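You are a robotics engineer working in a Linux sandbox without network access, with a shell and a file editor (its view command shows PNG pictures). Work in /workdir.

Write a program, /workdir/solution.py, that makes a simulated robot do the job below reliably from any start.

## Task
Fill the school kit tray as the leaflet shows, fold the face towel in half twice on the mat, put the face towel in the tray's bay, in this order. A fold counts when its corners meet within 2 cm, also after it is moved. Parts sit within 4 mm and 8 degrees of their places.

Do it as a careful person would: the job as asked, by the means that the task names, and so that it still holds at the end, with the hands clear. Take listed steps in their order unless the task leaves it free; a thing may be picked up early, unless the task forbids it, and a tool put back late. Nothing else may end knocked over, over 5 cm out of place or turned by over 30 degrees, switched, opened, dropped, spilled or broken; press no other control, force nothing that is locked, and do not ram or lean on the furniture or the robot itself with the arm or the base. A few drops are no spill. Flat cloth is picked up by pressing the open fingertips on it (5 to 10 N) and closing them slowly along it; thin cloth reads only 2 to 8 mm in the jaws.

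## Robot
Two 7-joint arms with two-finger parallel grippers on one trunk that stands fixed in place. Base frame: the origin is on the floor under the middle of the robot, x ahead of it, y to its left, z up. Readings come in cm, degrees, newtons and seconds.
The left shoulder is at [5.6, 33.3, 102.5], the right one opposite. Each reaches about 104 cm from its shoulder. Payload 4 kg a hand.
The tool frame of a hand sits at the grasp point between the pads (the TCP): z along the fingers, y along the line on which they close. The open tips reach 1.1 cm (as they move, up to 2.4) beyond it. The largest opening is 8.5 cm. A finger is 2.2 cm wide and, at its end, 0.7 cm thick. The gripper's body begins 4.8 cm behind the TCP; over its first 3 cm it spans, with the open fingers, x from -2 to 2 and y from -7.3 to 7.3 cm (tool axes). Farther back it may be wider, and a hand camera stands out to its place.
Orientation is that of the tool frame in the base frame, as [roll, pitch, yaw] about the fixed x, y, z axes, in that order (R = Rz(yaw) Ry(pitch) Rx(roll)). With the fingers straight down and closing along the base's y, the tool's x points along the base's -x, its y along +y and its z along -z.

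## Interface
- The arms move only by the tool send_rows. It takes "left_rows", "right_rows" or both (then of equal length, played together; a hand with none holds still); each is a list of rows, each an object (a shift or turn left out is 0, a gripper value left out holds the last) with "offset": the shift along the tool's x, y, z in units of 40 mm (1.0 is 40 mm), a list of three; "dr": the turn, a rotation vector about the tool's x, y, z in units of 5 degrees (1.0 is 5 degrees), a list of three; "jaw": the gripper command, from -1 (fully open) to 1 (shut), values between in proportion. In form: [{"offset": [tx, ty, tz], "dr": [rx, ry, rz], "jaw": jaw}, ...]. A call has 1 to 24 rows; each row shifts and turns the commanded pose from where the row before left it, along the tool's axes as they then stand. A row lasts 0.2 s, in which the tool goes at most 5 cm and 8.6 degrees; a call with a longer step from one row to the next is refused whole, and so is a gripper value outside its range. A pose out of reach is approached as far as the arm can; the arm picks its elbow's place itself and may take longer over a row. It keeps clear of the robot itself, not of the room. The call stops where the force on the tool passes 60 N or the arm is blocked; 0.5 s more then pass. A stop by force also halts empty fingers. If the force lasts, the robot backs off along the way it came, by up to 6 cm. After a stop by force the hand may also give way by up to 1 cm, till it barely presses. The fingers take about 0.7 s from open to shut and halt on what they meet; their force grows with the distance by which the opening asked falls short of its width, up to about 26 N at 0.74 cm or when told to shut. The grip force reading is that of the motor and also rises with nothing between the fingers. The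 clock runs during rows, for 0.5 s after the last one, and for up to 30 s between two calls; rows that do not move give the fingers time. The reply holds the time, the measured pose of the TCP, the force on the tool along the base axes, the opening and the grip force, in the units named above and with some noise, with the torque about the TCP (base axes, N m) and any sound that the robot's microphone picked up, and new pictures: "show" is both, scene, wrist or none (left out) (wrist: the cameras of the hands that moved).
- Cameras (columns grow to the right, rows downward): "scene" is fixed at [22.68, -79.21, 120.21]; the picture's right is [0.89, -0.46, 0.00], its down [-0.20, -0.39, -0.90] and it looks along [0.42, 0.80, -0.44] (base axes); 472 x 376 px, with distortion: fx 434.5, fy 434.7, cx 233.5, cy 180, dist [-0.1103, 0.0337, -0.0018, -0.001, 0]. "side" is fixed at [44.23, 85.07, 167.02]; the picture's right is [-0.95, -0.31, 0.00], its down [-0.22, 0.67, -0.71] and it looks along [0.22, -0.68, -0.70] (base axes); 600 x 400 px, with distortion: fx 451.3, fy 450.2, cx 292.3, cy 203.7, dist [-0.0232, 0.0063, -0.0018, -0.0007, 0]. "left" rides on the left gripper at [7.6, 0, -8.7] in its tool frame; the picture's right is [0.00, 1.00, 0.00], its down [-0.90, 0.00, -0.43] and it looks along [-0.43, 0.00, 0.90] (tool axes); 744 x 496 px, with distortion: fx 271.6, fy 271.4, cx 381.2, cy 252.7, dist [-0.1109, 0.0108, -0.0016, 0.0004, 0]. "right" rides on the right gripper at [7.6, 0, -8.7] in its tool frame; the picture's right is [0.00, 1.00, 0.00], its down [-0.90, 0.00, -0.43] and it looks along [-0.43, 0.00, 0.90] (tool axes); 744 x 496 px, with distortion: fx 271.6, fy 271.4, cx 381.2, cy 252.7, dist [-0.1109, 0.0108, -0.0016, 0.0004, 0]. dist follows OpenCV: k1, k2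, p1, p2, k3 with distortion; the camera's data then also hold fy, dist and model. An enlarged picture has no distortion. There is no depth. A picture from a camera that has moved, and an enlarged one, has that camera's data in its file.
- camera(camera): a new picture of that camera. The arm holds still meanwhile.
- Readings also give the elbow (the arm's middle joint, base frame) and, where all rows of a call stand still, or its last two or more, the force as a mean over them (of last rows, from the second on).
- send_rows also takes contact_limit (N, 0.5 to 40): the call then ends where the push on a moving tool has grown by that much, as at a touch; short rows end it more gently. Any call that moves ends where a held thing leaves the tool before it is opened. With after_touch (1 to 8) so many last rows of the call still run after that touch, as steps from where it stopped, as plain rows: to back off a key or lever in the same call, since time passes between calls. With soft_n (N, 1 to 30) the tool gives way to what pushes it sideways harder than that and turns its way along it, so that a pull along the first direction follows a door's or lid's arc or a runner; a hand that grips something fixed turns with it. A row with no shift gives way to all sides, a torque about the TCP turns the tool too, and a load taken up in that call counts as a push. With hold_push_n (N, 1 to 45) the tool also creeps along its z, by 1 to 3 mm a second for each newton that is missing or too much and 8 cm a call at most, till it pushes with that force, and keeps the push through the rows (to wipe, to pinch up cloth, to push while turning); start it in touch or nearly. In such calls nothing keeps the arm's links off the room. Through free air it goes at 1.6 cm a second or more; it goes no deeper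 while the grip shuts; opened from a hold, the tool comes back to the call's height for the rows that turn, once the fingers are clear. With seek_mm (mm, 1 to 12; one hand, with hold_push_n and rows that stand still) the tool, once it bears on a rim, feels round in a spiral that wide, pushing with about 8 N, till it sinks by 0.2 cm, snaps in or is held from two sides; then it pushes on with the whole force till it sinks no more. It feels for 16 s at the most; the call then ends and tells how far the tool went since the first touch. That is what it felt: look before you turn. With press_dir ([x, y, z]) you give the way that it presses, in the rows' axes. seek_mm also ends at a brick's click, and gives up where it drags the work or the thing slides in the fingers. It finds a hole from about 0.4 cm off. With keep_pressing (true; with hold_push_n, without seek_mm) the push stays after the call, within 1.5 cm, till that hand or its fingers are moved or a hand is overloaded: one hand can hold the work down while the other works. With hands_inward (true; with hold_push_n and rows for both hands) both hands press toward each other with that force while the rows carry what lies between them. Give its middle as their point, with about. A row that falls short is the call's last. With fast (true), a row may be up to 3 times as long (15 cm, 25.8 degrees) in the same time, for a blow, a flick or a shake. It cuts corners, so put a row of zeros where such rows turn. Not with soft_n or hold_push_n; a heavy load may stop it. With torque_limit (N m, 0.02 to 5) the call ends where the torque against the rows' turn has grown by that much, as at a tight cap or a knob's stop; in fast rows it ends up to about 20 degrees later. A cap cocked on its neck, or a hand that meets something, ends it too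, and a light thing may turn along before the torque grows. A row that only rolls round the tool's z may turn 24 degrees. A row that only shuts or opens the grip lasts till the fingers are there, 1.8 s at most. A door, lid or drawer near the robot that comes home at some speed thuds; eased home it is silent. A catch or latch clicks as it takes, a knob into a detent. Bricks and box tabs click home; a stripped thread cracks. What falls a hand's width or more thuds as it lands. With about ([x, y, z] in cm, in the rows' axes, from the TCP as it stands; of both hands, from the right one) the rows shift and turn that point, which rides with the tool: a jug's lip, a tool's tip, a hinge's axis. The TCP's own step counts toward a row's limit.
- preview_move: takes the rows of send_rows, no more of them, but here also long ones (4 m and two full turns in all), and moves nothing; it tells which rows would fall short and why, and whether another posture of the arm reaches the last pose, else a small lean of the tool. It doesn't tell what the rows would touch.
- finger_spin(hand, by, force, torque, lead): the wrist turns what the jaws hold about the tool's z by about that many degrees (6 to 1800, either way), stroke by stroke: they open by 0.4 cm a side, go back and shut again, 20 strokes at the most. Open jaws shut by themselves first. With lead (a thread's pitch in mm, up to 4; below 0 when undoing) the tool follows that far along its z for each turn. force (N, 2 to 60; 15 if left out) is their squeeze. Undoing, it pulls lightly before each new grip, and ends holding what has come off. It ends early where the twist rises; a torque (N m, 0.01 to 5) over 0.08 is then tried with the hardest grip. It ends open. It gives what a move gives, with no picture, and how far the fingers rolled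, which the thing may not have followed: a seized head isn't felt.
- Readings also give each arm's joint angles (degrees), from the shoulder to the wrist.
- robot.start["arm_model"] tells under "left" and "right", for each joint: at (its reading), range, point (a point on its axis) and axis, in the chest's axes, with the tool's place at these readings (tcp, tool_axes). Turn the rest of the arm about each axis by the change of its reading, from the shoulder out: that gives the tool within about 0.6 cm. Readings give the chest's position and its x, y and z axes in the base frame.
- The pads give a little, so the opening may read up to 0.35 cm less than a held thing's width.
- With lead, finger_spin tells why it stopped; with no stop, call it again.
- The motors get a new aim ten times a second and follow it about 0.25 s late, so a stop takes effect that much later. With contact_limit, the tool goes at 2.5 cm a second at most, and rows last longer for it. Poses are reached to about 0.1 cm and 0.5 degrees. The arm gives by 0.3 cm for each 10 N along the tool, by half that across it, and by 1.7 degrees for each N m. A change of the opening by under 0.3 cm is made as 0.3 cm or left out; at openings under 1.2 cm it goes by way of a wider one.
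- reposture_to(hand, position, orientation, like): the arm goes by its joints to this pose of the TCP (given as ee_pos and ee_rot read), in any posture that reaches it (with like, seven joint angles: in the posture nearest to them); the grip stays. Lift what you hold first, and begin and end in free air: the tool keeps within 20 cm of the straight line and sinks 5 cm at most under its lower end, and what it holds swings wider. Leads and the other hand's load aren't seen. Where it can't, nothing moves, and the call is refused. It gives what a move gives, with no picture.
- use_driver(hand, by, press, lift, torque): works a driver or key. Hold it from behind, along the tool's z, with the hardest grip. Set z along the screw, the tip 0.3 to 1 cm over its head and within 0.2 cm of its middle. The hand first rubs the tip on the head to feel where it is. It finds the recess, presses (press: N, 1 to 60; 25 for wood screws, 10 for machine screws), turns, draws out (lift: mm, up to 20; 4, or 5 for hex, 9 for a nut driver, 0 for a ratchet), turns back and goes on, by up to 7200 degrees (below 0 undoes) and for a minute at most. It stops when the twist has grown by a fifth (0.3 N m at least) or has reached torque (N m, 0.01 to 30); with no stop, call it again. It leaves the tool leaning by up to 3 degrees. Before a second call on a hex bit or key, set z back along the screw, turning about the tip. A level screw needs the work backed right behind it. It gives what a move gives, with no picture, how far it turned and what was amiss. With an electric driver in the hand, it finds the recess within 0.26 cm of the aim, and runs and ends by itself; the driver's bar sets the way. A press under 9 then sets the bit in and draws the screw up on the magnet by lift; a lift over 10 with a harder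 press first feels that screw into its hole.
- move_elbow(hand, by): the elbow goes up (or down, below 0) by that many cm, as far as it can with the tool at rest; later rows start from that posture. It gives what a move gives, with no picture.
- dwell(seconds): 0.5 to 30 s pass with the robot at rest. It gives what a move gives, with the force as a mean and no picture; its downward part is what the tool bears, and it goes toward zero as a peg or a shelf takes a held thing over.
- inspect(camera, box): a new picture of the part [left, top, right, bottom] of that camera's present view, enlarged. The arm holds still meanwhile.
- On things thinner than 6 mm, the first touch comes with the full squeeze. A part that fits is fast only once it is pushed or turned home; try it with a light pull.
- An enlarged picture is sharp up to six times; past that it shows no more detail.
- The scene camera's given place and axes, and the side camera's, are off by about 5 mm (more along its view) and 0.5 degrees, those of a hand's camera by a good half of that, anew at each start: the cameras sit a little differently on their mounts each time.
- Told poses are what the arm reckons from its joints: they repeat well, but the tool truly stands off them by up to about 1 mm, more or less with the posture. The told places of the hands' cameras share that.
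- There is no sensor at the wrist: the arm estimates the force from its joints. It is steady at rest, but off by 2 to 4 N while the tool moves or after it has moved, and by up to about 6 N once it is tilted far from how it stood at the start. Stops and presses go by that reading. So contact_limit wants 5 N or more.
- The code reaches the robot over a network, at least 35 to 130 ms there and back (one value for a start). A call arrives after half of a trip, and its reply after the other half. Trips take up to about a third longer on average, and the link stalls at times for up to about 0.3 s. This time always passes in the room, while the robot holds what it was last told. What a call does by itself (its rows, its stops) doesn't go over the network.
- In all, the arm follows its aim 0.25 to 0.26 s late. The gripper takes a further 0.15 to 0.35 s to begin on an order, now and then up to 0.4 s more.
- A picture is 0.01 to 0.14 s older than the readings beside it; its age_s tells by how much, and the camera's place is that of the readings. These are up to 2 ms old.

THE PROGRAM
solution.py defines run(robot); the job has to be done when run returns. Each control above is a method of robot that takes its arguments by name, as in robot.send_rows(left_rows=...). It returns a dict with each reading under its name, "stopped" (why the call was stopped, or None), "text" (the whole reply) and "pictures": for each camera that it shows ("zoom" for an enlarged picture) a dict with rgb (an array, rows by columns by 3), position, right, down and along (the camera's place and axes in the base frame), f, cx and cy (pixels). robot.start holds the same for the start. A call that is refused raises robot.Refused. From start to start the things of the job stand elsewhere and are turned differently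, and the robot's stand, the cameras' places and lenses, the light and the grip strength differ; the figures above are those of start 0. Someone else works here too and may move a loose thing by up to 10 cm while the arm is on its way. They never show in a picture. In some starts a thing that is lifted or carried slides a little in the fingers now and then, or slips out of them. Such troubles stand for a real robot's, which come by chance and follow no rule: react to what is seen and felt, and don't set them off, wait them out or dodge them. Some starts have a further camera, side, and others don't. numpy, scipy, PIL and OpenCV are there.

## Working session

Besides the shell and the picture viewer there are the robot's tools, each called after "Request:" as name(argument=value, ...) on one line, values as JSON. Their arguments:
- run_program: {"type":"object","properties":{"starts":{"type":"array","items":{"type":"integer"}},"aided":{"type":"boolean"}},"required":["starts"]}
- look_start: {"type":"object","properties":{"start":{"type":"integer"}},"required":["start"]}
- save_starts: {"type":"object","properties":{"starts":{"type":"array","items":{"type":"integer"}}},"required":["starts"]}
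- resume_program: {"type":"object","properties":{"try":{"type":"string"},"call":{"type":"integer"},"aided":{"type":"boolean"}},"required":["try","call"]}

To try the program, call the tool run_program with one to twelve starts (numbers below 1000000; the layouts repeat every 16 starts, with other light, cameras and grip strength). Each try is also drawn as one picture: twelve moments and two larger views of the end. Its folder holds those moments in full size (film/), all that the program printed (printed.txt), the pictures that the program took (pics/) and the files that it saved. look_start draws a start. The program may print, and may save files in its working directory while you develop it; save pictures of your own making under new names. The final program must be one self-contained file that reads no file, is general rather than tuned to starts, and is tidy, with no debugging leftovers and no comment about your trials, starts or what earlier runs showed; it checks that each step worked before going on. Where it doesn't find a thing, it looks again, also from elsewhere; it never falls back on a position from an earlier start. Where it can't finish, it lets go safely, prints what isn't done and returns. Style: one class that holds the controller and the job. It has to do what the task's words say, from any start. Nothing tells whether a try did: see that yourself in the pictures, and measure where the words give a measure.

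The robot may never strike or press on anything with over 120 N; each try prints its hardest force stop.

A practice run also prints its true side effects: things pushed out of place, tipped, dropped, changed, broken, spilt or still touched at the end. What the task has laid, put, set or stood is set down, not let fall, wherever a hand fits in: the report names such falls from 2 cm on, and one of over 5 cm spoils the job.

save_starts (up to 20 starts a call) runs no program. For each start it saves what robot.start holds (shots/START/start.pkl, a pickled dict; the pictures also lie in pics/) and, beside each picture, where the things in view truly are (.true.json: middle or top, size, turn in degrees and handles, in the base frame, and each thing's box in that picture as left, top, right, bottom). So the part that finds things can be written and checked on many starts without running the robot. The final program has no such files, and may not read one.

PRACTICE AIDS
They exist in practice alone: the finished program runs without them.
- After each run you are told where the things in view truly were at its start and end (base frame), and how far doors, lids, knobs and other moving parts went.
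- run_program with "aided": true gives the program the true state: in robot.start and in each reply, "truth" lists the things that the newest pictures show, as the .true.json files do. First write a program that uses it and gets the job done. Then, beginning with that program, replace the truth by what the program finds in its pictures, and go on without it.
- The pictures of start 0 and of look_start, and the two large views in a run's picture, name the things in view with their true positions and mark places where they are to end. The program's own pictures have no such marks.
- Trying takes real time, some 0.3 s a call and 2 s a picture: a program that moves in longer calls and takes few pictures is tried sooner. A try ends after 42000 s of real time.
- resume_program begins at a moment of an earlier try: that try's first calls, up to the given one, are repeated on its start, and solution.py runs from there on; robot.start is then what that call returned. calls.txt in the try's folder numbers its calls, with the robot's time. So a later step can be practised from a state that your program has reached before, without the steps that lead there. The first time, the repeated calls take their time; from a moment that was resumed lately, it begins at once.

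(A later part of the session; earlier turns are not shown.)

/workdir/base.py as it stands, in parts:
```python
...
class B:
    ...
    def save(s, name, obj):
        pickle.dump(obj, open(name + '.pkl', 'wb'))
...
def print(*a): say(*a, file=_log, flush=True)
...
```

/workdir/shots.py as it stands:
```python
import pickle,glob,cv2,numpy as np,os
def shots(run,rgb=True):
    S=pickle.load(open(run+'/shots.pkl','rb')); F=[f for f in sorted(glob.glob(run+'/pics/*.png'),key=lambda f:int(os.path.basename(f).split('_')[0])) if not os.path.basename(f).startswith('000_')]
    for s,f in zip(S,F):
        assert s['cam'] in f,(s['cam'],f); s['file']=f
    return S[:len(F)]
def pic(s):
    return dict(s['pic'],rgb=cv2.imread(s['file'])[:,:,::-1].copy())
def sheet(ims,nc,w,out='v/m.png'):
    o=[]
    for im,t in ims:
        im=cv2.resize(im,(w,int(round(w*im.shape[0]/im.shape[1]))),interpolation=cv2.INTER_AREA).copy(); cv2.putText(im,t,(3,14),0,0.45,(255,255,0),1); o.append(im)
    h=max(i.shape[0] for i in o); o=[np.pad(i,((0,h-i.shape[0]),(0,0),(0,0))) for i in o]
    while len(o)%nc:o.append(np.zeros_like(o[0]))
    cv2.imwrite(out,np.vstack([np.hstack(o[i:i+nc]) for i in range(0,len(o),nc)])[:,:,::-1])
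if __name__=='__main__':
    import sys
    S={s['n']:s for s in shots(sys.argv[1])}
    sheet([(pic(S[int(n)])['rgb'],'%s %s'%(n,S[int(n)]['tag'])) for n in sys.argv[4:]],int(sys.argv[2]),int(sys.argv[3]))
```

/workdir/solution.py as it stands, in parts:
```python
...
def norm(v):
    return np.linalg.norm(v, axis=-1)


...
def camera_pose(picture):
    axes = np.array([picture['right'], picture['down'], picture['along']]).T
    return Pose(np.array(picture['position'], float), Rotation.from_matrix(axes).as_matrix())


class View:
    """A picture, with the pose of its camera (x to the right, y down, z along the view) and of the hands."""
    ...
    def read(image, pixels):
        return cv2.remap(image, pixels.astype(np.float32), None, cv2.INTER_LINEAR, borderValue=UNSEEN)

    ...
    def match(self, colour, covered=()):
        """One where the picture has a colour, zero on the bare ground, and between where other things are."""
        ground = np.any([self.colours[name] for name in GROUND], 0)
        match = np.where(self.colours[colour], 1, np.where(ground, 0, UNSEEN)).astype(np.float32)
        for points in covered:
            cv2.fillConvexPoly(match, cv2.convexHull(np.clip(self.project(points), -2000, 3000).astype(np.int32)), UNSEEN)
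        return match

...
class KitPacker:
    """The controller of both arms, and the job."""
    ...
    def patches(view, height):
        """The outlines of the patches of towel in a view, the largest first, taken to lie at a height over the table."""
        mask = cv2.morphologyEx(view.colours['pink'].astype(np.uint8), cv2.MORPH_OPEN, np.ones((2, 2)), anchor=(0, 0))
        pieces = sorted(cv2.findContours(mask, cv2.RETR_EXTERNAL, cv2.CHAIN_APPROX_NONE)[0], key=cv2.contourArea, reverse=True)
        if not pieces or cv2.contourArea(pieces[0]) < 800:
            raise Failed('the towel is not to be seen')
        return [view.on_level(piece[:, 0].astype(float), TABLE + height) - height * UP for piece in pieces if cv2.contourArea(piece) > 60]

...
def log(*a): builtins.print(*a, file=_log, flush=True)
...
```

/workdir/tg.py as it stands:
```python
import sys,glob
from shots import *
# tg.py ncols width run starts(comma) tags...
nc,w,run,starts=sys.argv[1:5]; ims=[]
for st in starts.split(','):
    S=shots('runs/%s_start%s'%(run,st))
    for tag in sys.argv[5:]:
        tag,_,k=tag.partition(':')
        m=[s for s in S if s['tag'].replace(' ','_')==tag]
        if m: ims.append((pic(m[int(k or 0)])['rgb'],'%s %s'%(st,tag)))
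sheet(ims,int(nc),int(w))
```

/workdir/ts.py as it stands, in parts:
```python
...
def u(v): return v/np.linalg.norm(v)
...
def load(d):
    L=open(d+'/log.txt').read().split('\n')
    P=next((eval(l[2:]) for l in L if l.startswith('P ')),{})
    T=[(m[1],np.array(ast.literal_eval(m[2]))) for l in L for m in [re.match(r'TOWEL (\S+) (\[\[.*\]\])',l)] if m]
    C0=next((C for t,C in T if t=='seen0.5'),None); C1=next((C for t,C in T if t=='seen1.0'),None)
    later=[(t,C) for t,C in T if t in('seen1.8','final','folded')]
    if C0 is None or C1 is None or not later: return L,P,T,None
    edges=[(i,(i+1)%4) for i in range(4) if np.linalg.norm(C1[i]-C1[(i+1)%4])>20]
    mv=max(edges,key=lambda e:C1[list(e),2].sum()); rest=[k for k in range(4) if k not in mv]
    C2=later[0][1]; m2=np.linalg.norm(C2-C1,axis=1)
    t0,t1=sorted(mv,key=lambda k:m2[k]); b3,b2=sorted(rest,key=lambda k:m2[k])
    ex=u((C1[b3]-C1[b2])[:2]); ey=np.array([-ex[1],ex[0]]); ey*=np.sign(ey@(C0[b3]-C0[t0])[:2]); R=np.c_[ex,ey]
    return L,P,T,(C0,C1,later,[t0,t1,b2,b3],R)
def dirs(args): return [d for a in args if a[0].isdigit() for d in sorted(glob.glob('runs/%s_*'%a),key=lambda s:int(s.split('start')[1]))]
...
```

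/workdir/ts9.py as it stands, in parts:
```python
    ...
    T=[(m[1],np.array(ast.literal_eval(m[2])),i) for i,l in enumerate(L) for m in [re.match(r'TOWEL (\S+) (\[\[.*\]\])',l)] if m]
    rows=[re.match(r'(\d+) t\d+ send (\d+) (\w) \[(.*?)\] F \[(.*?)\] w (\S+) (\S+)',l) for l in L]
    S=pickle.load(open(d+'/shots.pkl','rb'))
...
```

View /workdir/v/m1.png

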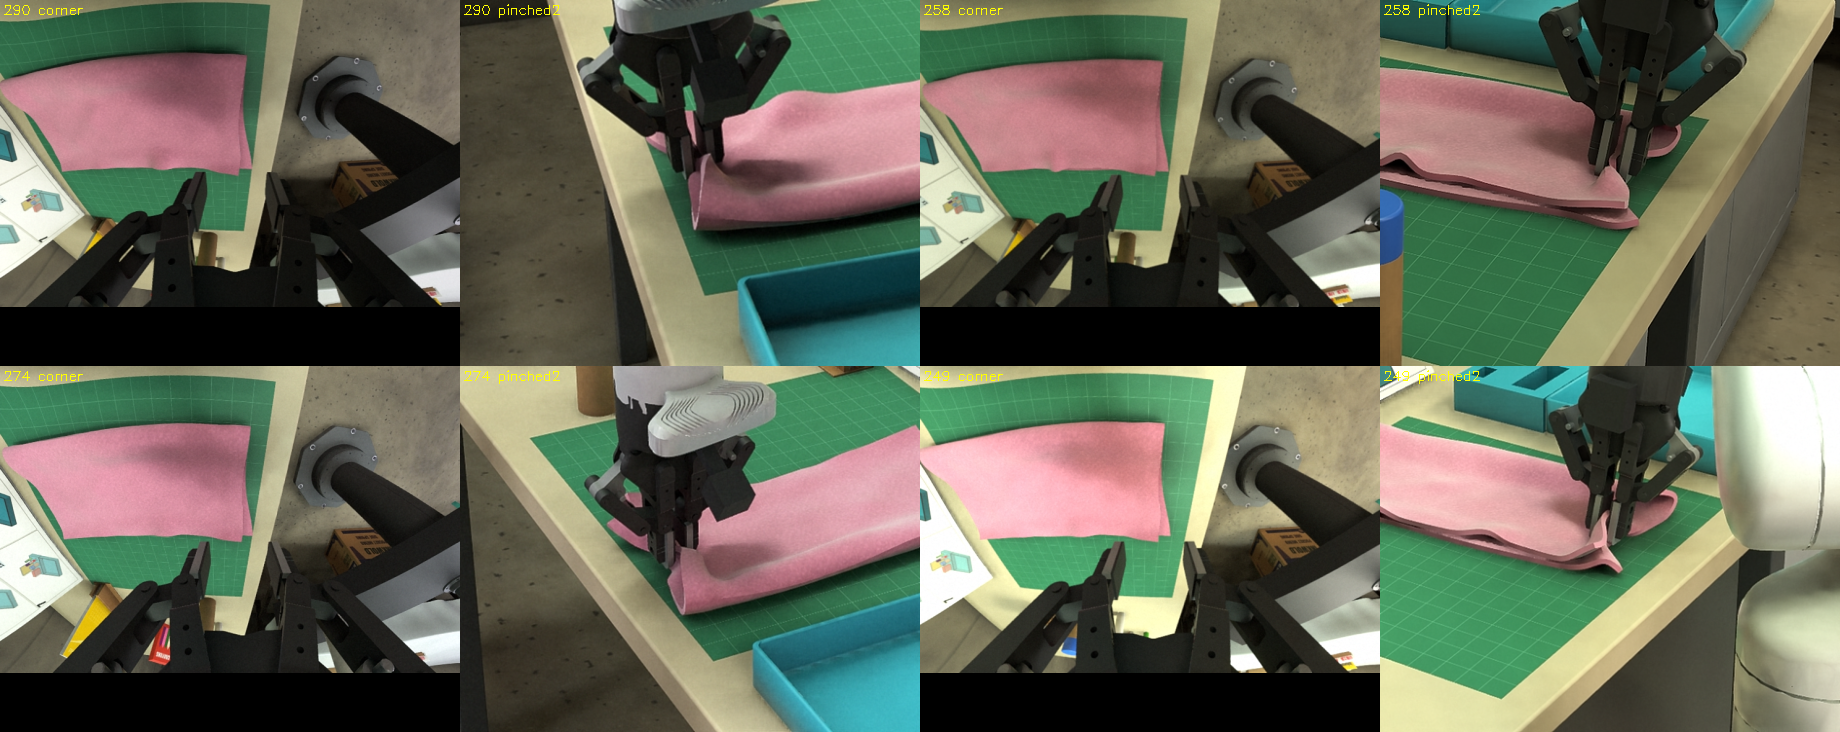

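```bash
cd /workdir && python tg.py 4 460 053 247,258,263,297 pinched2 down1 && cp v/m.png v/m1.png && python tg.py 4 460 052 320,324,326,330 pinched2 && python - <<'E'
from PIL import Image
a=Image.open('v/m1.png');b=Image.open('v/m.png');c=Image.new('RGB',(a.width,a.height+b.height));c.paste(a,(0,0));c.paste(b,(0,a.height));c.save('v/m2.png')
E
```

```text
(no output)
```

View /workdir/v/m2.png

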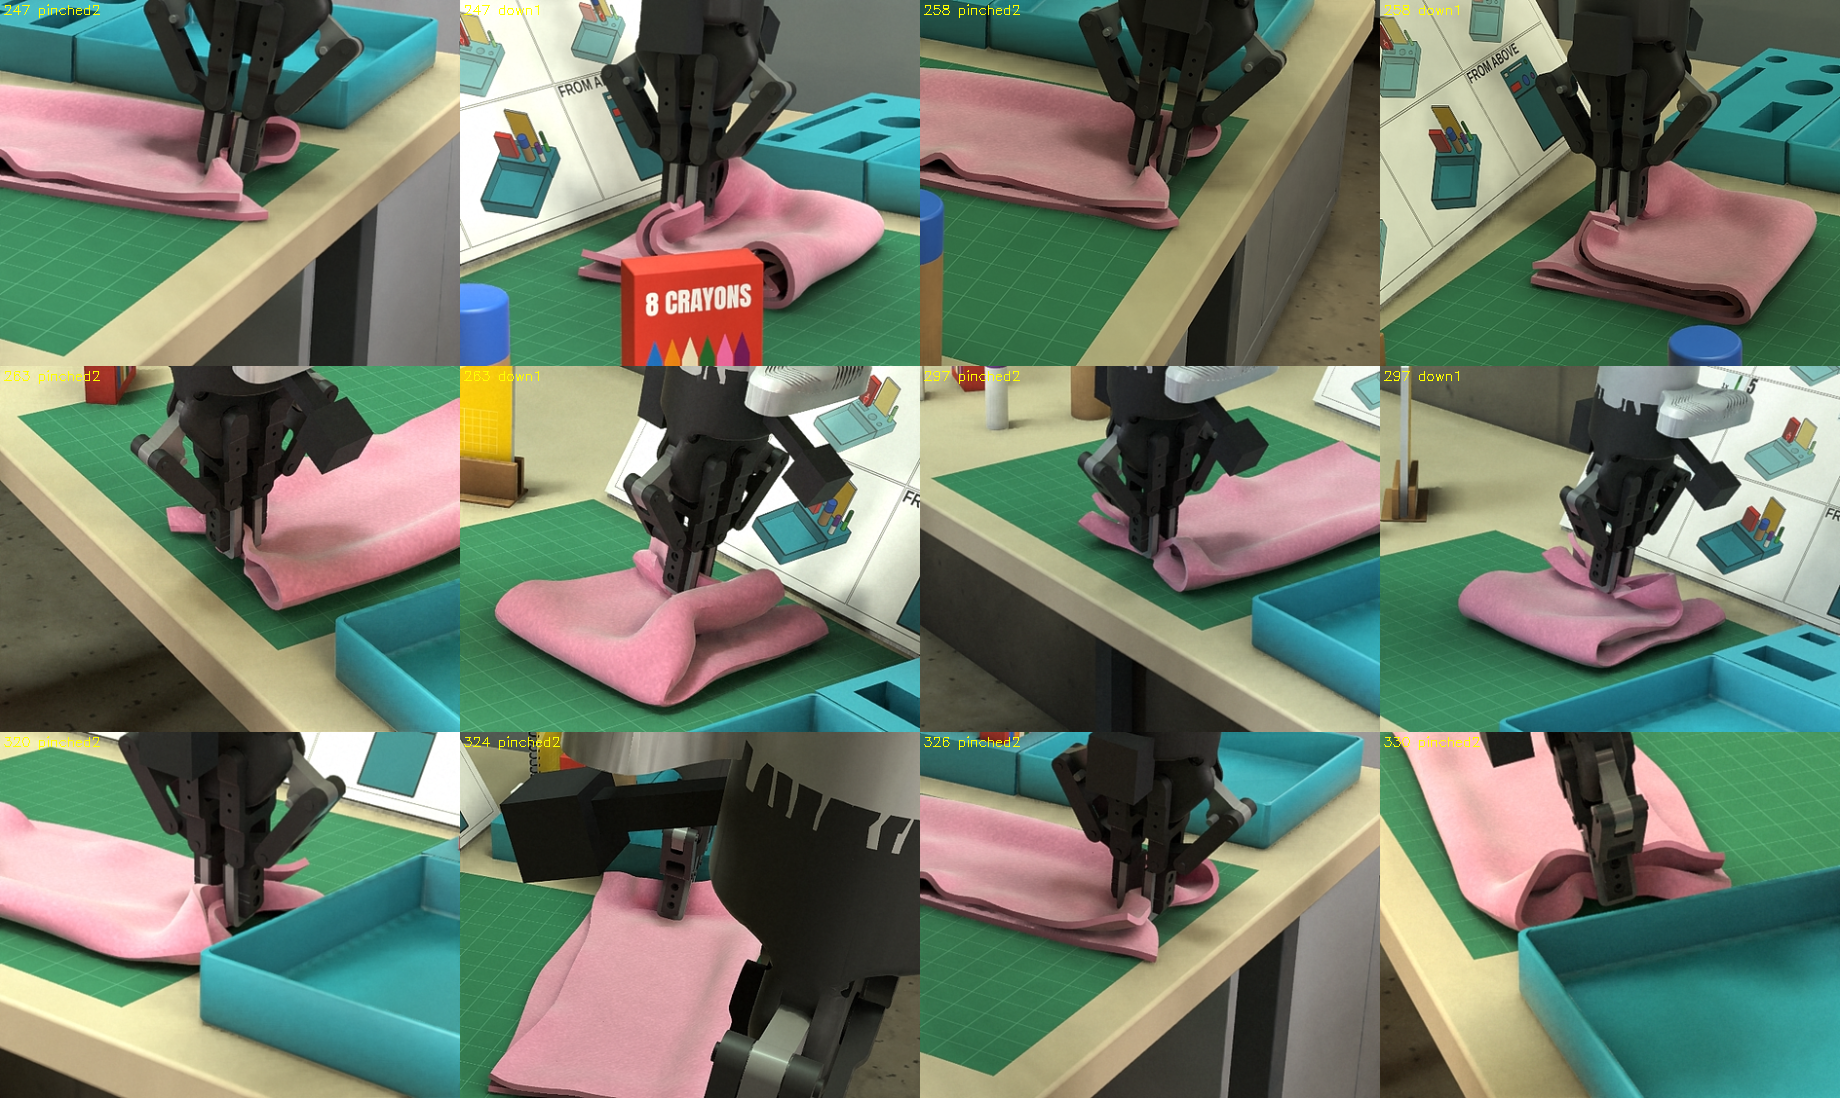

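```bash
cd /workdir && for r in 030 031 032 033 034 035 036 037 038 039 040 041 042 043 044 045 046 047 048 049 050; do python ts9.py $r 2>/dev/null | sed -e 's/drift \[[^]]*\] //' -e 's/moved c1 \[[^]]*\] //' -e 's/tilt.lean//' ; done | cut -c1-130 | awk '{$1=$1};1' > /tmp/all9.txt; wc -l /tmp/all9.txt; head -100 /tmp/all9.txt
```

```text
94 /tmp/all9.txt
035 21 h-1 L c1 1.7 c2 2.3 z3.01 [ 1.0 20.5] c2 [ 0.2 -1.2 0.3] far -1.6 z1 1.1 w 0.83 31.4 0.68
035 36 h-1 R c1 1.4 c2 2.6 z3.05 [-0.0 20.3] c2 [ 0.0 -1.1 0.3] far -1.5 z1 1.0 w 0.81 26.6 0.67
035 42 h-1 R c1 1.4 c2 2.5 z3.00 [-0.2 20.2] c2 [-0.1 -1.0 0.6] far -1.2 z1 0.9 w 0.77 19.4 0.64
035 45 h-1 L c1 3.7 c2 2.4 z3.21 [-0.1 20.2] c2 [ 0.7 0.1 0.5] far -1.6 z1 0.3 w 0.66 10.6 0.43 LOST
035 46 h-1 L c1 0.9 c2 2.4 z3.07 [ 0.3 20.6] c2 [-0.4 -0.8 0.3] far -1.4 z1 0.7 w 0.97 39.6 0.97
035 51 h-1 R c1 1.5 c2 2.5 z3.04 [ 0.1 20.2] c2 [ 0.1 -1.2 0.3] far -1.4 z1 1.0 w 0.77 27.7 0.66
035 52 h-1 R c1 0.7 c2 2.6 z3.10 [-0.1 20.4] c2 [-0.9 -1.2 0.4] far -1.1 z1 1.3 w 0.65 23.3 0.65
035 61 h-1 L c1 1.4 c2 2.7 z3.13 [-0.4 20.2] c2 [-1.1 -0.9 0.3] far -1.5 z1 0.9 w 0.83 23.3 0.71
036 21 h-1 L c1 0.6 c2 2.5 z3.03 [-0.3 19.9] c2 [-1.2 -0.7 0.3] far -1.6 z1 1.0 w 1.04 36.4 0.96
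036 34 h+1 L c1 0.2 c2 2.4 z3.12 [ 0.1 -20.0] c2 [-1.5 -1.8 0.8] far -1.8 z1 1.8 w 0.76 14.0 0.68
036 35 h-1 R c1 0.8 c2 2.5 z3.08 [ 0.5 20.1] c2 [-0.8 -0.9 0.3] far -1.1 z1 1.2 w 0.71 12.6 0.63
036 36 h-1 R c1 0.9 c2 2.6 z3.03 [-0.1 20.2] c2 [-1.1 -1.3 0.3] far -1.3 z1 0.9 w 0.93 26.7 0.84
036 39 h+1 L c1 0.2 c2 2.5 z3.11 [ 0.4 -20.6] c2 [-1.5 -2.3 1.3] far -1.8 z1 1.8 w 0.47 39.3 0.47 LOST
036 41 h+1 L c1 0.2 c2 2.7 z3.29 [ 0.5 -20.3] c2 [-1.3 -2.0 0.4] far -1.8 z1 1.8 w 0.65 21.0 0.53
036 42 h-1 R c1 0.3 c2 2.5 z3.02 [ 0.2 20.2] c2 [-1.3 -1.5 0.3] far -1.5 z1 1.3 w 0.73 27.1 0.64
036 45 h-1 L c1 1.0 c2 2.5 z3.15 [-0.6 20.2] c2 [-1.3 -1.0 0.3] far -1.4 z1 0.9 w 1.05 27.3 1.01
036 46 h-1 L c1 0.6 c2 2.5 z3.21 [-0.2 20.6] c2 [-1.3 -1.0 0.4] far -1.4 z1 1.3 w 0.68 33.3 0.64
036 51 h-1 L c1 0.5 c2 2.5 z3.12 [-0.3 20.5] c2 [-1.4 -1.0 0.3] far -1.5 z1 1.2 w 1.05 27.4 1.01
036 52 h-1 R c1 0.5 c2 2.6 z3.16 [ 0.2 20.5] c2 [-1.2 -1.1 0.3] far -1.3 z1 1.3 w 0.65 22.4 0.51
036 61 h-1 L c1 1.1 c2 2.4 z3.14 [ 0.1 20.2] c2 [-1.2 -1.3 0.3] far -1.7 z1 1.6 w 0.88 26.4 0.71
037 21 h-1 L c1 1.0 c2 2.5 z3.08 [-0.5 20.3] c2 [-1.4 -1.2 0.4] far -1.7 z1 1.2 w 0.68 24.7 0.6
037 34 h+1 L c1 0.5 c2 2.4 z3.10 [ 0.2 -20.1] c2 [-1.2 -1.9 0.3] far -1.6 z1 1.8 w 0.84 21.9 0.84
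037 35 h-1 R c1 1.1 c2 2.5 z3.11 [ 0.3 20.5] c2 [-0.7 -0.9 0.3] far -1.0 z1 1.3 w 0.76 27.8 0.67
037 36 h-1 R c1 1.1 c2 2.7 z3.00 [ 0.2 20.6] c2 [-0.8 -1.1 0.9] far -1.4 z1 1.1 w 0.67 9.8 0.43 LOST
037 39 h+1 L c1 0.4 c2 2.5 z3.10 [ 0.5 -20.7] c2 [-0.9 -1.9 2.7] far -1.9 z1 1.8 w 0.65 23.1 0.6
037 41 h+1 L c1 0.8 c2 2.8 z3.21 [ 0.8 -20.3] c2 [-1.3 -1.9 0.3] far -1.6 z1 1.7 w 0.88 29.4 0.85
037 42 h-1 R c1 1.6 c2 2.6 z3.08 [-0.1 20.7] c2 [-0.6 -1.0 0.3] far -1.3 z1 0.9 w 0.79 20.8 0.68
037 45 h-1 L c1 1.3 c2 2.3 z3.16 [-0.4 20.4] c2 [-1.4 -1.1 0.3] far -1.5 z1 0.9 w 0.86 14.5 0.74
037 46 h-1 L c1 1.1 c2 2.4 z3.17 [-0.3 20.5] c2 [-0.8 -0.8 0.3] far -1.6 z1 1.3 w 0.77 25.1 0.68
037 51 h-1 R c1 1.5 c2 2.7 z3.11 [-0.3 20.1] c2 [-0.4 -1.2 0.3] far -1.6 z1 0.9 w 0.73 14.8 0.63
037 61 h-1 L c1 1.5 c2 2.5 z3.17 [-0.6 20.0] c2 [-1.0 -1.3 0.3] far -1.9 z1 0.9 w 0.77 27.5 0.68
038 200 h-1 R c1 0.7 c2 2.7 z3.10 [ 0.1 20.5] c2 [-0.7 -0.7 0.3] far -1.3 z1 1.3 w 0.72 15.8 0.43 LOST
038 200 h-1 R c1 1.9 c2 2.4 z3.19 [ 0.2 20.6] c2 [ 0.1 -1.0 1.5] far -1.3 z1 1.1 w 1.01 22.8 0.77
038 201 h+1 L c1 1.0 c2 2.8 z3.09 [ 0.3 -20.3] c2 [-1.2 -2.2 0.9] far -1.8 z1 1.8 w 0.92 21.8 0.82
038 202 h-1 R c1 1.1 c2 2.8 z3.23 [ 0.3 20.3] c2 [-0.7 -1.1 0.3] far -1.3 z1 1.4 w 0.8 39.6 0.71
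038 203 h-1 R c1 1.1 c2 2.6 z3.12 [ 0.3 20.3] c2 [-0.0 -0.8 0.3] far -1.2 z1 1.4 w 0.79 12.7 0.77
038 204 h-1 R c1 0.9 c2 2.8 z3.17 [-0.0 20.3] c2 [-1.0 -0.6 0.3] far -1.2 z1 1.2 w 0.49 22.5 0.43 LOST
038 204 h-1 R c1 2.6 c2 2.7 z3.15 [ 0.5 20.6] c2 [-0.9 -0.9 0.3] far -1.0 z1 1.0 w 0.88 21.3 0.85
038 205 h-1 L c1 1.0 c2 2.8 z3.17 [-0.1 19.9] c2 [-1.1 -1.0 0.3] far -1.6 z1 1.7 w 1.01 19.9 0.84
038 206 h-1 L c1 1.1 c2 2.7 z3.16 [ 0.6 20.6] c2 [-1.1 -1.6 1.2] far -1.7 z1 1.2 w 0.71 17.4 0.64
038 207 h-1 L c1 1.2 c2 2.9 z3.02 [-0.2 20.5] c2 [-1.4 -0.7 0.3] far -1.4 z1 1.2 w 0.4 43.0 0.4 LOST
038 207 h-1 R c1 1.4 c2 2.9 z3.09 [ 0.1 20.9] c2 [-0.4 -0.6 0.3] far -0.4 z1 1.0 w 0.8 40.1 0.72
038 208 h-1 R c1 1.3 c2 2.9 z3.21 [ 0.5 20.7] c2 [-0.8 -1.1 0.4] far -1.5 z1 0.9 w 0.84 21.4 0.76
038 209 h-1 R c1 1.0 c2 2.7 z3.11 [-0.0 20.2] c2 [ 0.0 -0.8 0.3] far -1.1 z1 1.1 w 0.6 21.9 0.48 LOST
038 209 h-1 R c1 2.5 c2 2.2 z3.10 [ 0.5 20.3] c2 [-1.1 -0.5 0.3] far -1.4 z1 0.8 w 0.64 19.7 0.52
038 214 h+1 L c1 1.1 c2 2.9 z3.11 [ 0.3 -20.0] c2 [-0.8 -2.1 1.2] far -1.6 z1 1.7 w 0.88 25.0 0.85
040 216 h-1 R c1 0.3 c2 2.2 z3.15 [ 0.0 20.4] c2 [-1.3 -1.2 0.3] far -1.5 z1 1.3 w 0.59 26.7 0.56
040 218 h-1 R c1 -0.1 c2 2.1 z3.28 [ 0.1 20.0] c2 [-1.0 -0.9 0.3] far -1.1 z1 1.2 w 0.8 16.7 0.63
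040 219 h-1 R c1 1.8 c2 3.6 z3.13 [ 0.0 20.2] c2 [-0.3 -1.7 0.8] far -1.6 z1 1.0 w 0.78 14.5 0.59
040 220 h-1 R c1 0.6 c2 2.1 z3.12 [ 0.2 20.2] c2 [-1.1 -1.4 0.3] far -1.4 z1 1.0 w 0.65 23.9 0.6
040 222 h-1 L c1 0.7 c2 2.0 z3.11 [-0.6 20.1] c2 [-1.5 -1.1 0.3] far -1.8 z1 0.9 w 0.68 19.2 0.65
040 224 h-1 R c1 0.0 c2 2.2 z3.17 [-0.0 20.2] c2 [-1.2 -1.1 0.3] far -1.4 z1 1.3 w 0.72 15.8 0.68
040 225 h-1 R c1 0.5 c2 2.1 z3.02 [ 0.4 20.3] c2 [-1.1 -1.0 0.4] far -1.3 z1 0.9 w 0.97 34.5 0.87
040 227 h-1 R c1 0.1 c2 2.1 z3.22 [ 0.0 20.5] c2 [-1.2 -1.1 0.3] far -1.3 z1 1.2 w 0.84 15.1 0.68
040 228 h-1 R c1 0.3 c2 2.1 z3.08 [-0.1 20.2] c2 [-1.4 -1.3 0.3] far -1.5 z1 1.4 w 0.92 27.4 0.84
040 229 h-1 L c1 0.5 c2 1.9 z3.11 [ 0.0 20.6] c2 [-1.4 -1.1 0.3] far -1.7 z1 1.3 w 0.68 16.8 0.64
042 242 h+1 L c1 0.7 c2 2.3 z2.93 [ 0.9 -10.5] c2 [-1.5 -1.3 0.3] far -1.6 z1 1.8 w 0.95 39.4 0.95
042 243 h-1 R c1 0.3 c2 2.2 z3.14 [-0.1 20.6] c2 [-1.0 -1.1 0.3] far -1.2 z1 1.3 w 0.65 20.7 0.65
042 246 h+1 L c1 0.4 c2 2.1 z3.00 [ 0.4 -10.5] c2 [-0.8 -1.7 2.6] far -1.9 z1 1.8 w 0.71 29.1 0.71
042 248 h-1 R c1 -0.0 c2 1.9 z3.08 [ 0.3 10.3] c2 [-1.6 -0.7 0.3] far -1.8 z1 1.3 w 0.65 12.4 0.61
042 249 h+1 L c1 0.3 c2 2.1 z3.02 [ 0.2 -10.2] c2 [-0.6 -2.1 2.1] far -1.8 z1 1.8 w 0.67 12.3 0.64
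042 255 h-1 L c1 0.8 c2 2.2 z3.03 [-0.3 10.6] c2 [-1.2 -0.7 0.4] far -1.7 z1 1.1 w 1.12 35.0 1.12
042 258 h+1 L c1 0.3 c2 2.2 z3.05 [ 0.4 -9.9] c2 [-0.6 -2.0 3.0] far -2.0 z1 1.8 w 0.65 16.5 0.65
042 262 h+1 L c1 0.2 c2 2.0 z2.96 [ 0.6 -10.2] c2 [-0.4 -1.8 1.3] far -1.9 z1 1.7 w 0.4 29.9 0.4 LOST
042 262 h+1 L c1 0.5 c2 2.1 z2.99 [ 0.2 -10.3] c2 [-0.4 -1.4 1.4] far -1.2 z1 1.5 w 0.4 29.6 0.4 LOST
042 262 h+1 L c1 0.7 c2 1.9 z2.96 [ 0.3 -10.2] c2 [-0.6 -1.6 1.6] far -1.2 z1 1.4 w 0.4 29.7 0.4 LOST
042 262 h+1 L c1 0.6 c2 1.8 z2.94 [ 0.4 -10.2] c2 [-0.8 -1.3 1.4] far -1.0 z1 1.4 w 0.4 29.5 0.4 LOST
042 265 h+1 L c1 0.5 c2 2.2 z2.97 [ 0.3 -10.4] c2 [-1.1 -1.5 2.2] far -1.8 z1 1.8 w 0.76 16.5 0.72
043 205 h-1 L c1 0.1 c2 1.8 z2.92 [ 5.2 10.2] c2 [-1.4 -1.3 0.4] far -1.7 z1 1.2 w 0.84 12.3 0.77
043 218 h-1 R c1 0.4 c2 2.0 z2.93 [ 5.5 10.1] c2 [-1.3 -1.4 0.3] far -1.5 z1 1.2 w 0.8 14.8 0.73
043 222 h-1 L c1 0.6 c2 1.8 z2.91 [ 5.3 10.1] c2 [-1.4 -1.0 0.3] far -1.5 z1 1.5 w 1.16 26.4 1.11
043 228 h-1 R c1 0.3 c2 2.0 z2.96 [ 5.0 20.8] c2 [-1.2 -1.2 0.3] far -1.5 z1 1.1 w 0.8 17.8 0.72
043 229 h-1 L c1 -0.1 c2 1.5 z3.01 [ 5.0 10.3] c2 [-1.4 -1.3 0.4] far -1.6 z1 1.4 w 0.68 25.0 0.64
043 242 h+1 L c1 0.4 c2 1.9 z2.94 [ 5.3 -10.4] c2 [-0.7 -1.8 3.2] far -1.9 z1 1.7 w 0.61 20.1 0.49 LOST
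043 243 h-1 R c1 0.3 c2 2.1 z3.02 [ 5.5 10.5] c2 [-1.0 -1.3 0.3] far -1.4 z1 1.2 w 0.78 19.1 0.68
043 247 h+1 L c1 0.0 c2 2.0 z2.98 [ 5.5 -10.1] c2 [-1.2 -1.8 2.2] far -2.1 z1 1.8 w 0.68 15.2 0.65
043 249 h+1 L c1 0.5 c2 2.2 z2.86 [ 5.6 -10.1] c2 [-1.3 -1.3 1.5] far -1.6 z1 1.9 w 0.87 13.6 0.84
043 258 h+1 L c1 0.2 c2 1.9 z2.94 [ 5.5 -10.2] c2 [-1.2 -1.6 2.4] far -1.9 z1 1.8 w 0.65 16.4 0.65
043 263 h+1 L c1 0.2 c2 2.0 z3.01 [ 5.1 -10.2] c2 [-1.2 -1.7 2.5] far -2.2 z1 1.8 w 0.61 19.4 0.51
043 265 h+1 L c1 0.1 c2 2.0 z2.96 [ 5.5 -10.2] c2 [-0.2 -1.9 3.3] far -1.8 z1 1.8 w 0.65 18.3 0.61
045 247 h+1 L c1 0.1 c2 1.9 z2.94 [ 5.4 -10.1] c2 [-0.7 -2.2 3.2] far -2.0 z1 1.8 w 0.47 38.7 0.47 LOST
045 247 h+1 L c1 -0.0 c2 1.4 z3.05 [ 8.1 -10.3] c2 [-0.2 -2.1 2.9] far -1.4 z1 1.7 w 0.43 38.9 0.43 LOST
045 247 h+1 L c1 1.4 c2 2.4 z2.99 [ 3.7 -10.1] c2 [ 0.2 -1.3 1.3] far -1.1 z1 1.6 w 0.97 38.2 0.94
045 274 h+1 L c1 0.2 c2 2.0 z2.95 [ 5.3 -10.0] c2 [-1.0 -1.6 2.6] far -1.8 z1 1.8 w 0.75 10.9 0.71
045 275 h-1 R c1 0.1 c2 1.8 z2.97 [ 5.5 10.3] c2 [-1.2 -1.2 0.4] far -1.5 z1 1.6 w 0.81 16.5 0.73
045 276 h-1 R c1 0.1 c2 2.0 z2.97 [ 4.9 20.2] c2 [-1.3 -1.2 0.3] far -1.4 z1 1.2 w 0.76 13.8 0.68
045 279 h+1 L c1 0.5 c2 2.1 z2.92 [ 5.2 -10.3] c2 [-1.5 -1.4 0.3] far -1.7 z1 1.8 w 0.77 34.1 0.77
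045 281 h+1 L c1 0.1 c2 1.9 z2.86 [ 5.6 -10.3] c2 [-0.4 -2.2 3.7] far -1.9 z1 1.8 w 0.6 23.7 0.52
045 282 h-1 R c1 0.3 c2 1.7 z2.89 [ 5.6 10.0] c2 [-0.6 -1.5 0.4] far -1.6 z1 0.9 w 0.68 23.6 0.68
045 286 h-1 L c1 -0.0 c2 1.8 z3.00 [ 4.8 20.4] c2 [-1.5 -1.2 0.4] far -1.9 z1 1.2 w 0.87 13.8 0.72
045 290 h+1 L c1 0.2 c2 2.0 z3.02 [ 5.7 -9.8] c2 [-0.5 -2.3 1.6] far -1.7 z1 1.8 w 0.59 18.5 0.44 LOST
045 295 h+1 L c1 0.4 c2 2.0 z2.92 [ 5.5 -10.1] c2 [ 1.3 -2.9 4.5] far -1.7 z1 1.8 w 0.84 13.6 0.68
045 297 h+1 L c1 0.3 c2 1.9 z2.90 [ 5.9 -10.1] c2 [-1.4 -1.6 0.3] far -1.7 z1 1.7 w 0.84 40.7 0.8
045 306 h+1 L c1 0.1 c2 2.0 z3.03 [ 5.5 -10.3] c2 [-1.1 -1.6 2.4] far -1.9 z1 1.8 w 0.88 17.3 0.82
```

```bash
cd /workdir && cat shots.py | head -30; cat > ts10.py <<'E'
from ts import *
from shots import *
import solution as s
# the end edge of the halved towel, relative to the pinch, from the last picture before it
for d in dirs(sys.argv[1:]):
    try: L=open(d+'/log.txt').read().split('\n')
    except FileNotFoundError: continue
    T=[(m[1],np.array(ast.literal_eval(m[2])),i) for i,l in enumerate(L) for m in [re.match(r'TOWEL (\S+) (\[\[.*\]\])',l)] if m]
    rows=[re.match(r'(\d+) t\d+ send (\d+) (\w) \[(.*?)\] F \[(.*?)\] w (\S+) (\S+)',l) for l in L]
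    S=shots(d)
    for i in [i for i,l in enumerate(L) if l.startswith('PINCH') and ',' not in l]:
        C1=[t for t in T if t[0]=='seen1.0' and t[2]<i][-1][1]
        pre=[r for r in rows[:i] if r][-2:]; post=[r for r in rows[i:] if r][:2]; n=int(pre[1][1]); hand={'L':'left','R':'right'}[pre[1][3]]
        sh=[x for x in S if x['n']<n and x['tag']=='corner'][-1]; R=[x for x in S if x['n']==n+1][0]['poses'][hand][1]
        p0=np.array(pre[0][4].split(),float); tipp=p0+R[:,2]*2.13
        o=np.argsort(np.linalg.norm(C1[:,:2]-p0[:2],axis=1)); c1,c2=sorted(o[:2],key=lambda j:-C1[j,2])
        ex=u(R[:2,1]); ex*=np.sign(ex@(C1[o[3],:2]-p0[:2])); ey=np.array([-ex[1],ex[0]]); ey*=np.sign(ey@(C1[c2,:2]-p0[:2])); F=np.c_[ex,ey]
        P=pic(sh); v=s.View(P,s.camera_pose(P),[])
        out=(np.vstack(s.KitPacker.patches(v,.8)[:1])[:,:2]-tipp[:2])@F
        prof=[out[(abs(out[:,1]-y)<.5)&(out[:,0]<3),0] for y in (-6,-4,-2,0,2,4,6)]
        w=[float(r[6]) for r in post if float(r[6])<2]
        print(d[5:8],'%3s'%d.split('start')[1],'h%+d'%np.sign(np.linalg.det(F)),np.array([np.median(q) if len(q) else np.nan for q in prof]),'c2',(C1[c2,:2]-tipp[:2])@F,'c1',(C1[c1,:2]-tipp[:2])@F,'F',pre[1][5].split()[-1],'w',pre[1][6],*w[-1:],'LOST' if min(w+[float(pre[1][6])])<.5 else '')
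E
python ts10.py 052 053 045
```

```text
import pickle,glob,cv2,numpy as np,os
def shots(run,rgb=True):
    S=pickle.load(open(run+'/shots.pkl','rb')); F=[f for f in sorted(glob.glob(run+'/pics/*.png'),key=lambda f:int(os.path.basename(f).split('_')[0])) if not os.path.basename(f).startswith('000_')]
    for s,f in zip(S,F):
        assert s['cam'] in f,(s['cam'],f); s['file']=f
    return S[:len(F)]
def pic(s):
    return dict(s['pic'],rgb=cv2.imread(s['file'])[:,:,::-1].copy())
def sheet(ims,nc,w,out='v/m.png'):
    o=[]
    for im,t in ims:
        im=cv2.resize(im,(w,int(round(w*im.shape[0]/im.shape[1]))),interpolation=cv2.INTER_AREA).copy(); cv2.putText(im,t,(3,14),0,0.45,(255,255,0),1); o.append(im)
    h=max(i.shape[0] for i in o); o=[np.pad(i,((0,h-i.shape[0]),(0,0),(0,0))) for i in o]
    while len(o)%nc:o.append(np.zeros_like(o[0]))
    cv2.imwrite(out,np.vstack([np.hstack(o[i:i+nc]) for i in range(0,len(o),nc)])[:,:,::-1])
if __name__=='__main__':
    import sys
    S={s['n']:s for s in shots(sys.argv[1])}
    sheet([(pic(S[int(n)])['rgb'],'%s %s'%(n,S[int(n)]['tag'])) for n in sys.argv[4:]],int(sys.argv[2]),int(sys.argv[3]))
052 320 h-1 [-2.25 -2.2  -2.06 -1.92 -1.87 -1.82 -1.86] c2 [-1.98  6.77] c1 [0.12 6.66] F 8.9 w 0.8 0.64 
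052 321 h-1 [-1.76 -1.8  -1.67 -1.55 -1.51 -1.56 -1.6 ] c2 [-2.05  6.61] c1 [-0.25  6.5 ] F 7.2 w 0.72 0.68 
052 322 h+1 [-0.87 -0.65 -0.57 -0.66 -1.   -1.4  -1.83] c2 [-2.01  7.73] c1 [-0.12  7.29] F 7.0 w 0.8 0.68 
052 323 h-1 [-1.9  -1.93 -1.78 -1.73 -1.74 -1.78 -0.74] c2 [-2.13  6.22] c1 [-0.33  6.76] F 6.9 w 0.77 0.67 
052 324 h-1 [-2.04 -2.07 -1.93 -1.88 -1.91 -1.95  0.18] c2 [-2.07  6.41] c1 [-0.3   6.75] F 6.5 w 0.83 0.72 
052 325 h-1 [-2.39 -2.33 -2.19 -2.14 -2.02 -2.06 -2.1 ] c2 [-2.02  6.82] c1 [-0.23  6.53] F 6.9 w 0.8 0.73 
052 326 h+1 [-0.91 -0.7  -0.55 -0.73 -1.07 -1.52 -1.82] c2 [-2.22  7.42] c1 [-0.37  7.35] F 7.5 w 0.96 0.92 
052 327 h+1 [-0.74 -0.6  -0.53 -0.71 -1.06 -1.51 -1.82] c2 [-2.11  7.36] c1 [-0.19  7.31] F 6.8 w 0.43 0.43 LOST
052 327 h+1 [-0.84 -0.56 -0.25 -0.19 -0.66 -1.23 -1.33] c2 [-1.86  7.07] c1 [-0.45  7.34] F 7.9 w 0.79 0.53 
052 328 h-1 [-2.12 -2.06 -1.92 -1.79 -1.74 -1.78 -1.88] c2 [-2.03  6.73] c1 [0.22 6.64] F 7.9 w 0.91 0.72 
052 329 h+1 [-0.9  -0.68 -0.61 -0.78 -1.08 -1.49 -1.79] c2 [-2.03  7.4 ] c1 [-0.04  7.53] F 7.0 w 0.71 0.48 LOST
052 329 h+1 [-0.59 -0.63 -0.42 -0.63 -0.76 -1.23 -1.56] c2 [-1.88  7.43] c1 [-0.67  7.42] F 7.0 w 0.65 0.41 LOST
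052 329 h+1 [-1.48 -1.35 -1.22 -1.01 -1.54 -2.   -2.23] c2 [-2.56  7.56] c1 [-1.79  7.43] F 6.9 w 0.99 0.88 
052 330 h-1 [-2.07 -2.07 -1.91 -1.76 -1.7  -1.72 -1.74] c2 [-2.08  6.78] c1 [-0.18  6.64] F 7.4 w 0.8 0.72 
052 331 h-1 [-1.79 -1.75 -1.63 -1.51 -1.49 -1.54 -1.67] c2 [-1.96  6.51] c1 [0.13 6.81] F 6.7 w 0.72 0.65 
053 242 h+1 [-1.08 -0.96 -1.08 -1.36 -1.75 -2.17  0.45] c2 [-2.15  6.19] c1 [-0.46  6.1 ] F 7.5 w 0.65 0.65 
053 247 h+1 [-0.54 -0.44 -0.49 -0.73 -1.14 -1.47 -0.58] c2 [-2.18  6.48] c1 [-0.3   6.16] F 7.2 w 0.65 0.43 LOST
053 249 h+1 [-0.59 -0.49 -0.56 -0.87 -1.25 -1.59  1.18] c2 [-2.2   6.05] c1 [-0.36  6.06] F 7.1 w 0.75 0.72 
053 258 h+1 [-0.21 -0.15 -0.15 -0.42 -0.81 -1.19  0.65] c2 [-2.09  6.35] c1 [0.02 6.09] F 7.3 w 0.68 0.44 LOST
053 263 h+1 [-0.87 -0.79 -0.85 -1.07 -1.48 -1.83 -1.36] c2 [-2.18  6.27] c1 [-0.14  6.08] F 8.3 w 0.64 0.45 LOST
053 265 h+1 [-0.94 -0.79 -0.91 -1.19 -1.58 -1.92  1.64] c2 [-2.31  6.04] c1 [-0.46  6.02] F 7.6 w 0.65 0.65 
053 274 h+1 [-1.07 -0.87 -0.91 -1.2  -1.67 -2.01  1.23] c2 [-2.18  5.96] c1 [-0.4   6.06] F 8.4 w 0.82 0.75 
053 279 h+1 [-0.72 -0.58 -0.69 -0.97 -1.35 -1.77  1.75] c2 [-2.23  6.03] c1 [-0.3   6.12] F 8.0 w 0.61 0.61 
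053 281 h+1 [-0.24 -0.12 -0.28 -0.53 -0.97 -1.37  1.3 ] c2 [-2.08  6.19] c1 [-0.17  6.12] F 7.0 w 0.6 0.6 
053 290 h+1 [-0.61 -0.51 -0.69 -1.03 -1.49 -1.82  1.3 ] c2 [-1.92  5.78] c1 [0.07 5.97] F 6.8 w 0.68 0.36 LOST
053 290 h+1 [-0.63 -0.62 -0.54 -0.66 -1.04 -1.5   0.77] c2 [-1.62  5.32] c1 [-0.95  6.08] F 8.0 w 0.48 0.48 LOST
053 290 h+1 [-1.73 -1.66 -1.63 -1.77 -2.16 -2.24  0.15] c2 [-1.33  5.71] c1 [-2.16  6.03] F 6.9 w 0.68 0.44 LOST
053 295 h+1 [-0.84 -0.68 -0.7  -0.96 -1.33 -1.65 -1.46] c2 [-2.28  6.28] c1 [-0.6   6.03] F 6.7 w 0.72 0.68 
053 297 h+1 [-0.72 -0.59 -0.65 -0.86 -1.24 -1.66 -0.81] c2 [-2.08  6.15] c1 [-0.24  6.18] F 6.7 w 0.76 0.71 
045 247 h+1 [-0.63 -0.49 -0.43 -0.52 -0.87 -1.23 -1.57] c2 [-2.12  7.65] c1 [-0.24  7.32] F 7.3 w 0.47 0.47 LOST
045 247 h+1 [-0.43 -0.22  0.07  0.06 -0.16 -0.82 -1.12] c2 [-1.72  7.53] c1 [-0.25  7.37] F 8.6 w 0.43 0.43 LOST
045 247 h+1 [-1.26 -1.12 -0.77 -0.74 -1.08 -1.65 -1.99] c2 [-2.48  7.6 ] c1 [-1.45  7.33] F 6.8 w 0.97 0.94 
045 274 h+1 [-1.09 -0.95 -0.88 -1.05 -1.4  -1.77 -2.11] c2 [-2.17  7.43] c1 [-0.34  7.16] F 6.5 w 0.75 0.71 
045 275 h-1 [-2.46 -2.47 -2.32 -2.17 -2.12 -2.14 -2.23] c2 [-2.02  6.5 ] c1 [-0.28  6.64] F 6.6 w 0.81 0.73 
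045 276 h-1 [-2.44 -2.41 -2.3  -2.19 -2.18 -2.16 -2.15] c2 [-2.19  6.27] c1 [-0.29  6.41] F 6.7 w 0.76 0.68 
045 279 h+1 [-0.96 -0.82 -0.75 -0.76 -1.11 -1.39 -1.77] c2 [-2.16  7.7 ] c1 [-0.57  7.38] F 6.5 w 0.77 0.77 
045 281 h+1 [-0.34 -0.2  -0.13 -0.38 -0.73 -1.13 -1.47] c2 [-2.09  7.56] c1 [-0.26  7.28] F 8.0 w 0.6 0.52 
045 282 h-1 [-1.69 -1.64 -1.59 -1.62 -1.73 -1.84 -0.74] c2 [-1.96  4.68] c1 [-0.55  6.61] F 7.5 w 0.68 0.68 
045 286 h-1 [-2.31 -2.27 -2.16 -2.06 -2.04 -2.1   0.29] c2 [-1.99  5.94] c1 [-0.19  6.25] F 7.1 w 0.87 0.72 
045 290 h+1 [-0.82 -0.67 -0.68 -0.85 -1.19 -1.64 -1.94] c2 [-2.14  7.66] c1 [-0.39  7.34] F 7.0 w 0.59 0.44 LOST
045 295 h+1 [-0.73 -0.58 -0.5  -0.58 -0.92 -1.27 -1.69] c2 [-2.16  7.37] c1 [-0.54  7.22] F 6.8 w 0.84 0.68 
045 297 h+1 [-0.69 -0.62 -0.54 -0.66 -1.04 -1.4  -1.78] c2 [-2.08  7.46] c1 [-0.53  7.33] F 6.6 w 0.84 0.8 
045 306 h+1 [-0.62 -0.48 -0.49 -0.7  -1.09 -1.54 -1.75] c2 [-2.18  7.36] c1 [-0.34  7.26] F 7.4 w 0.88 0.82 
```

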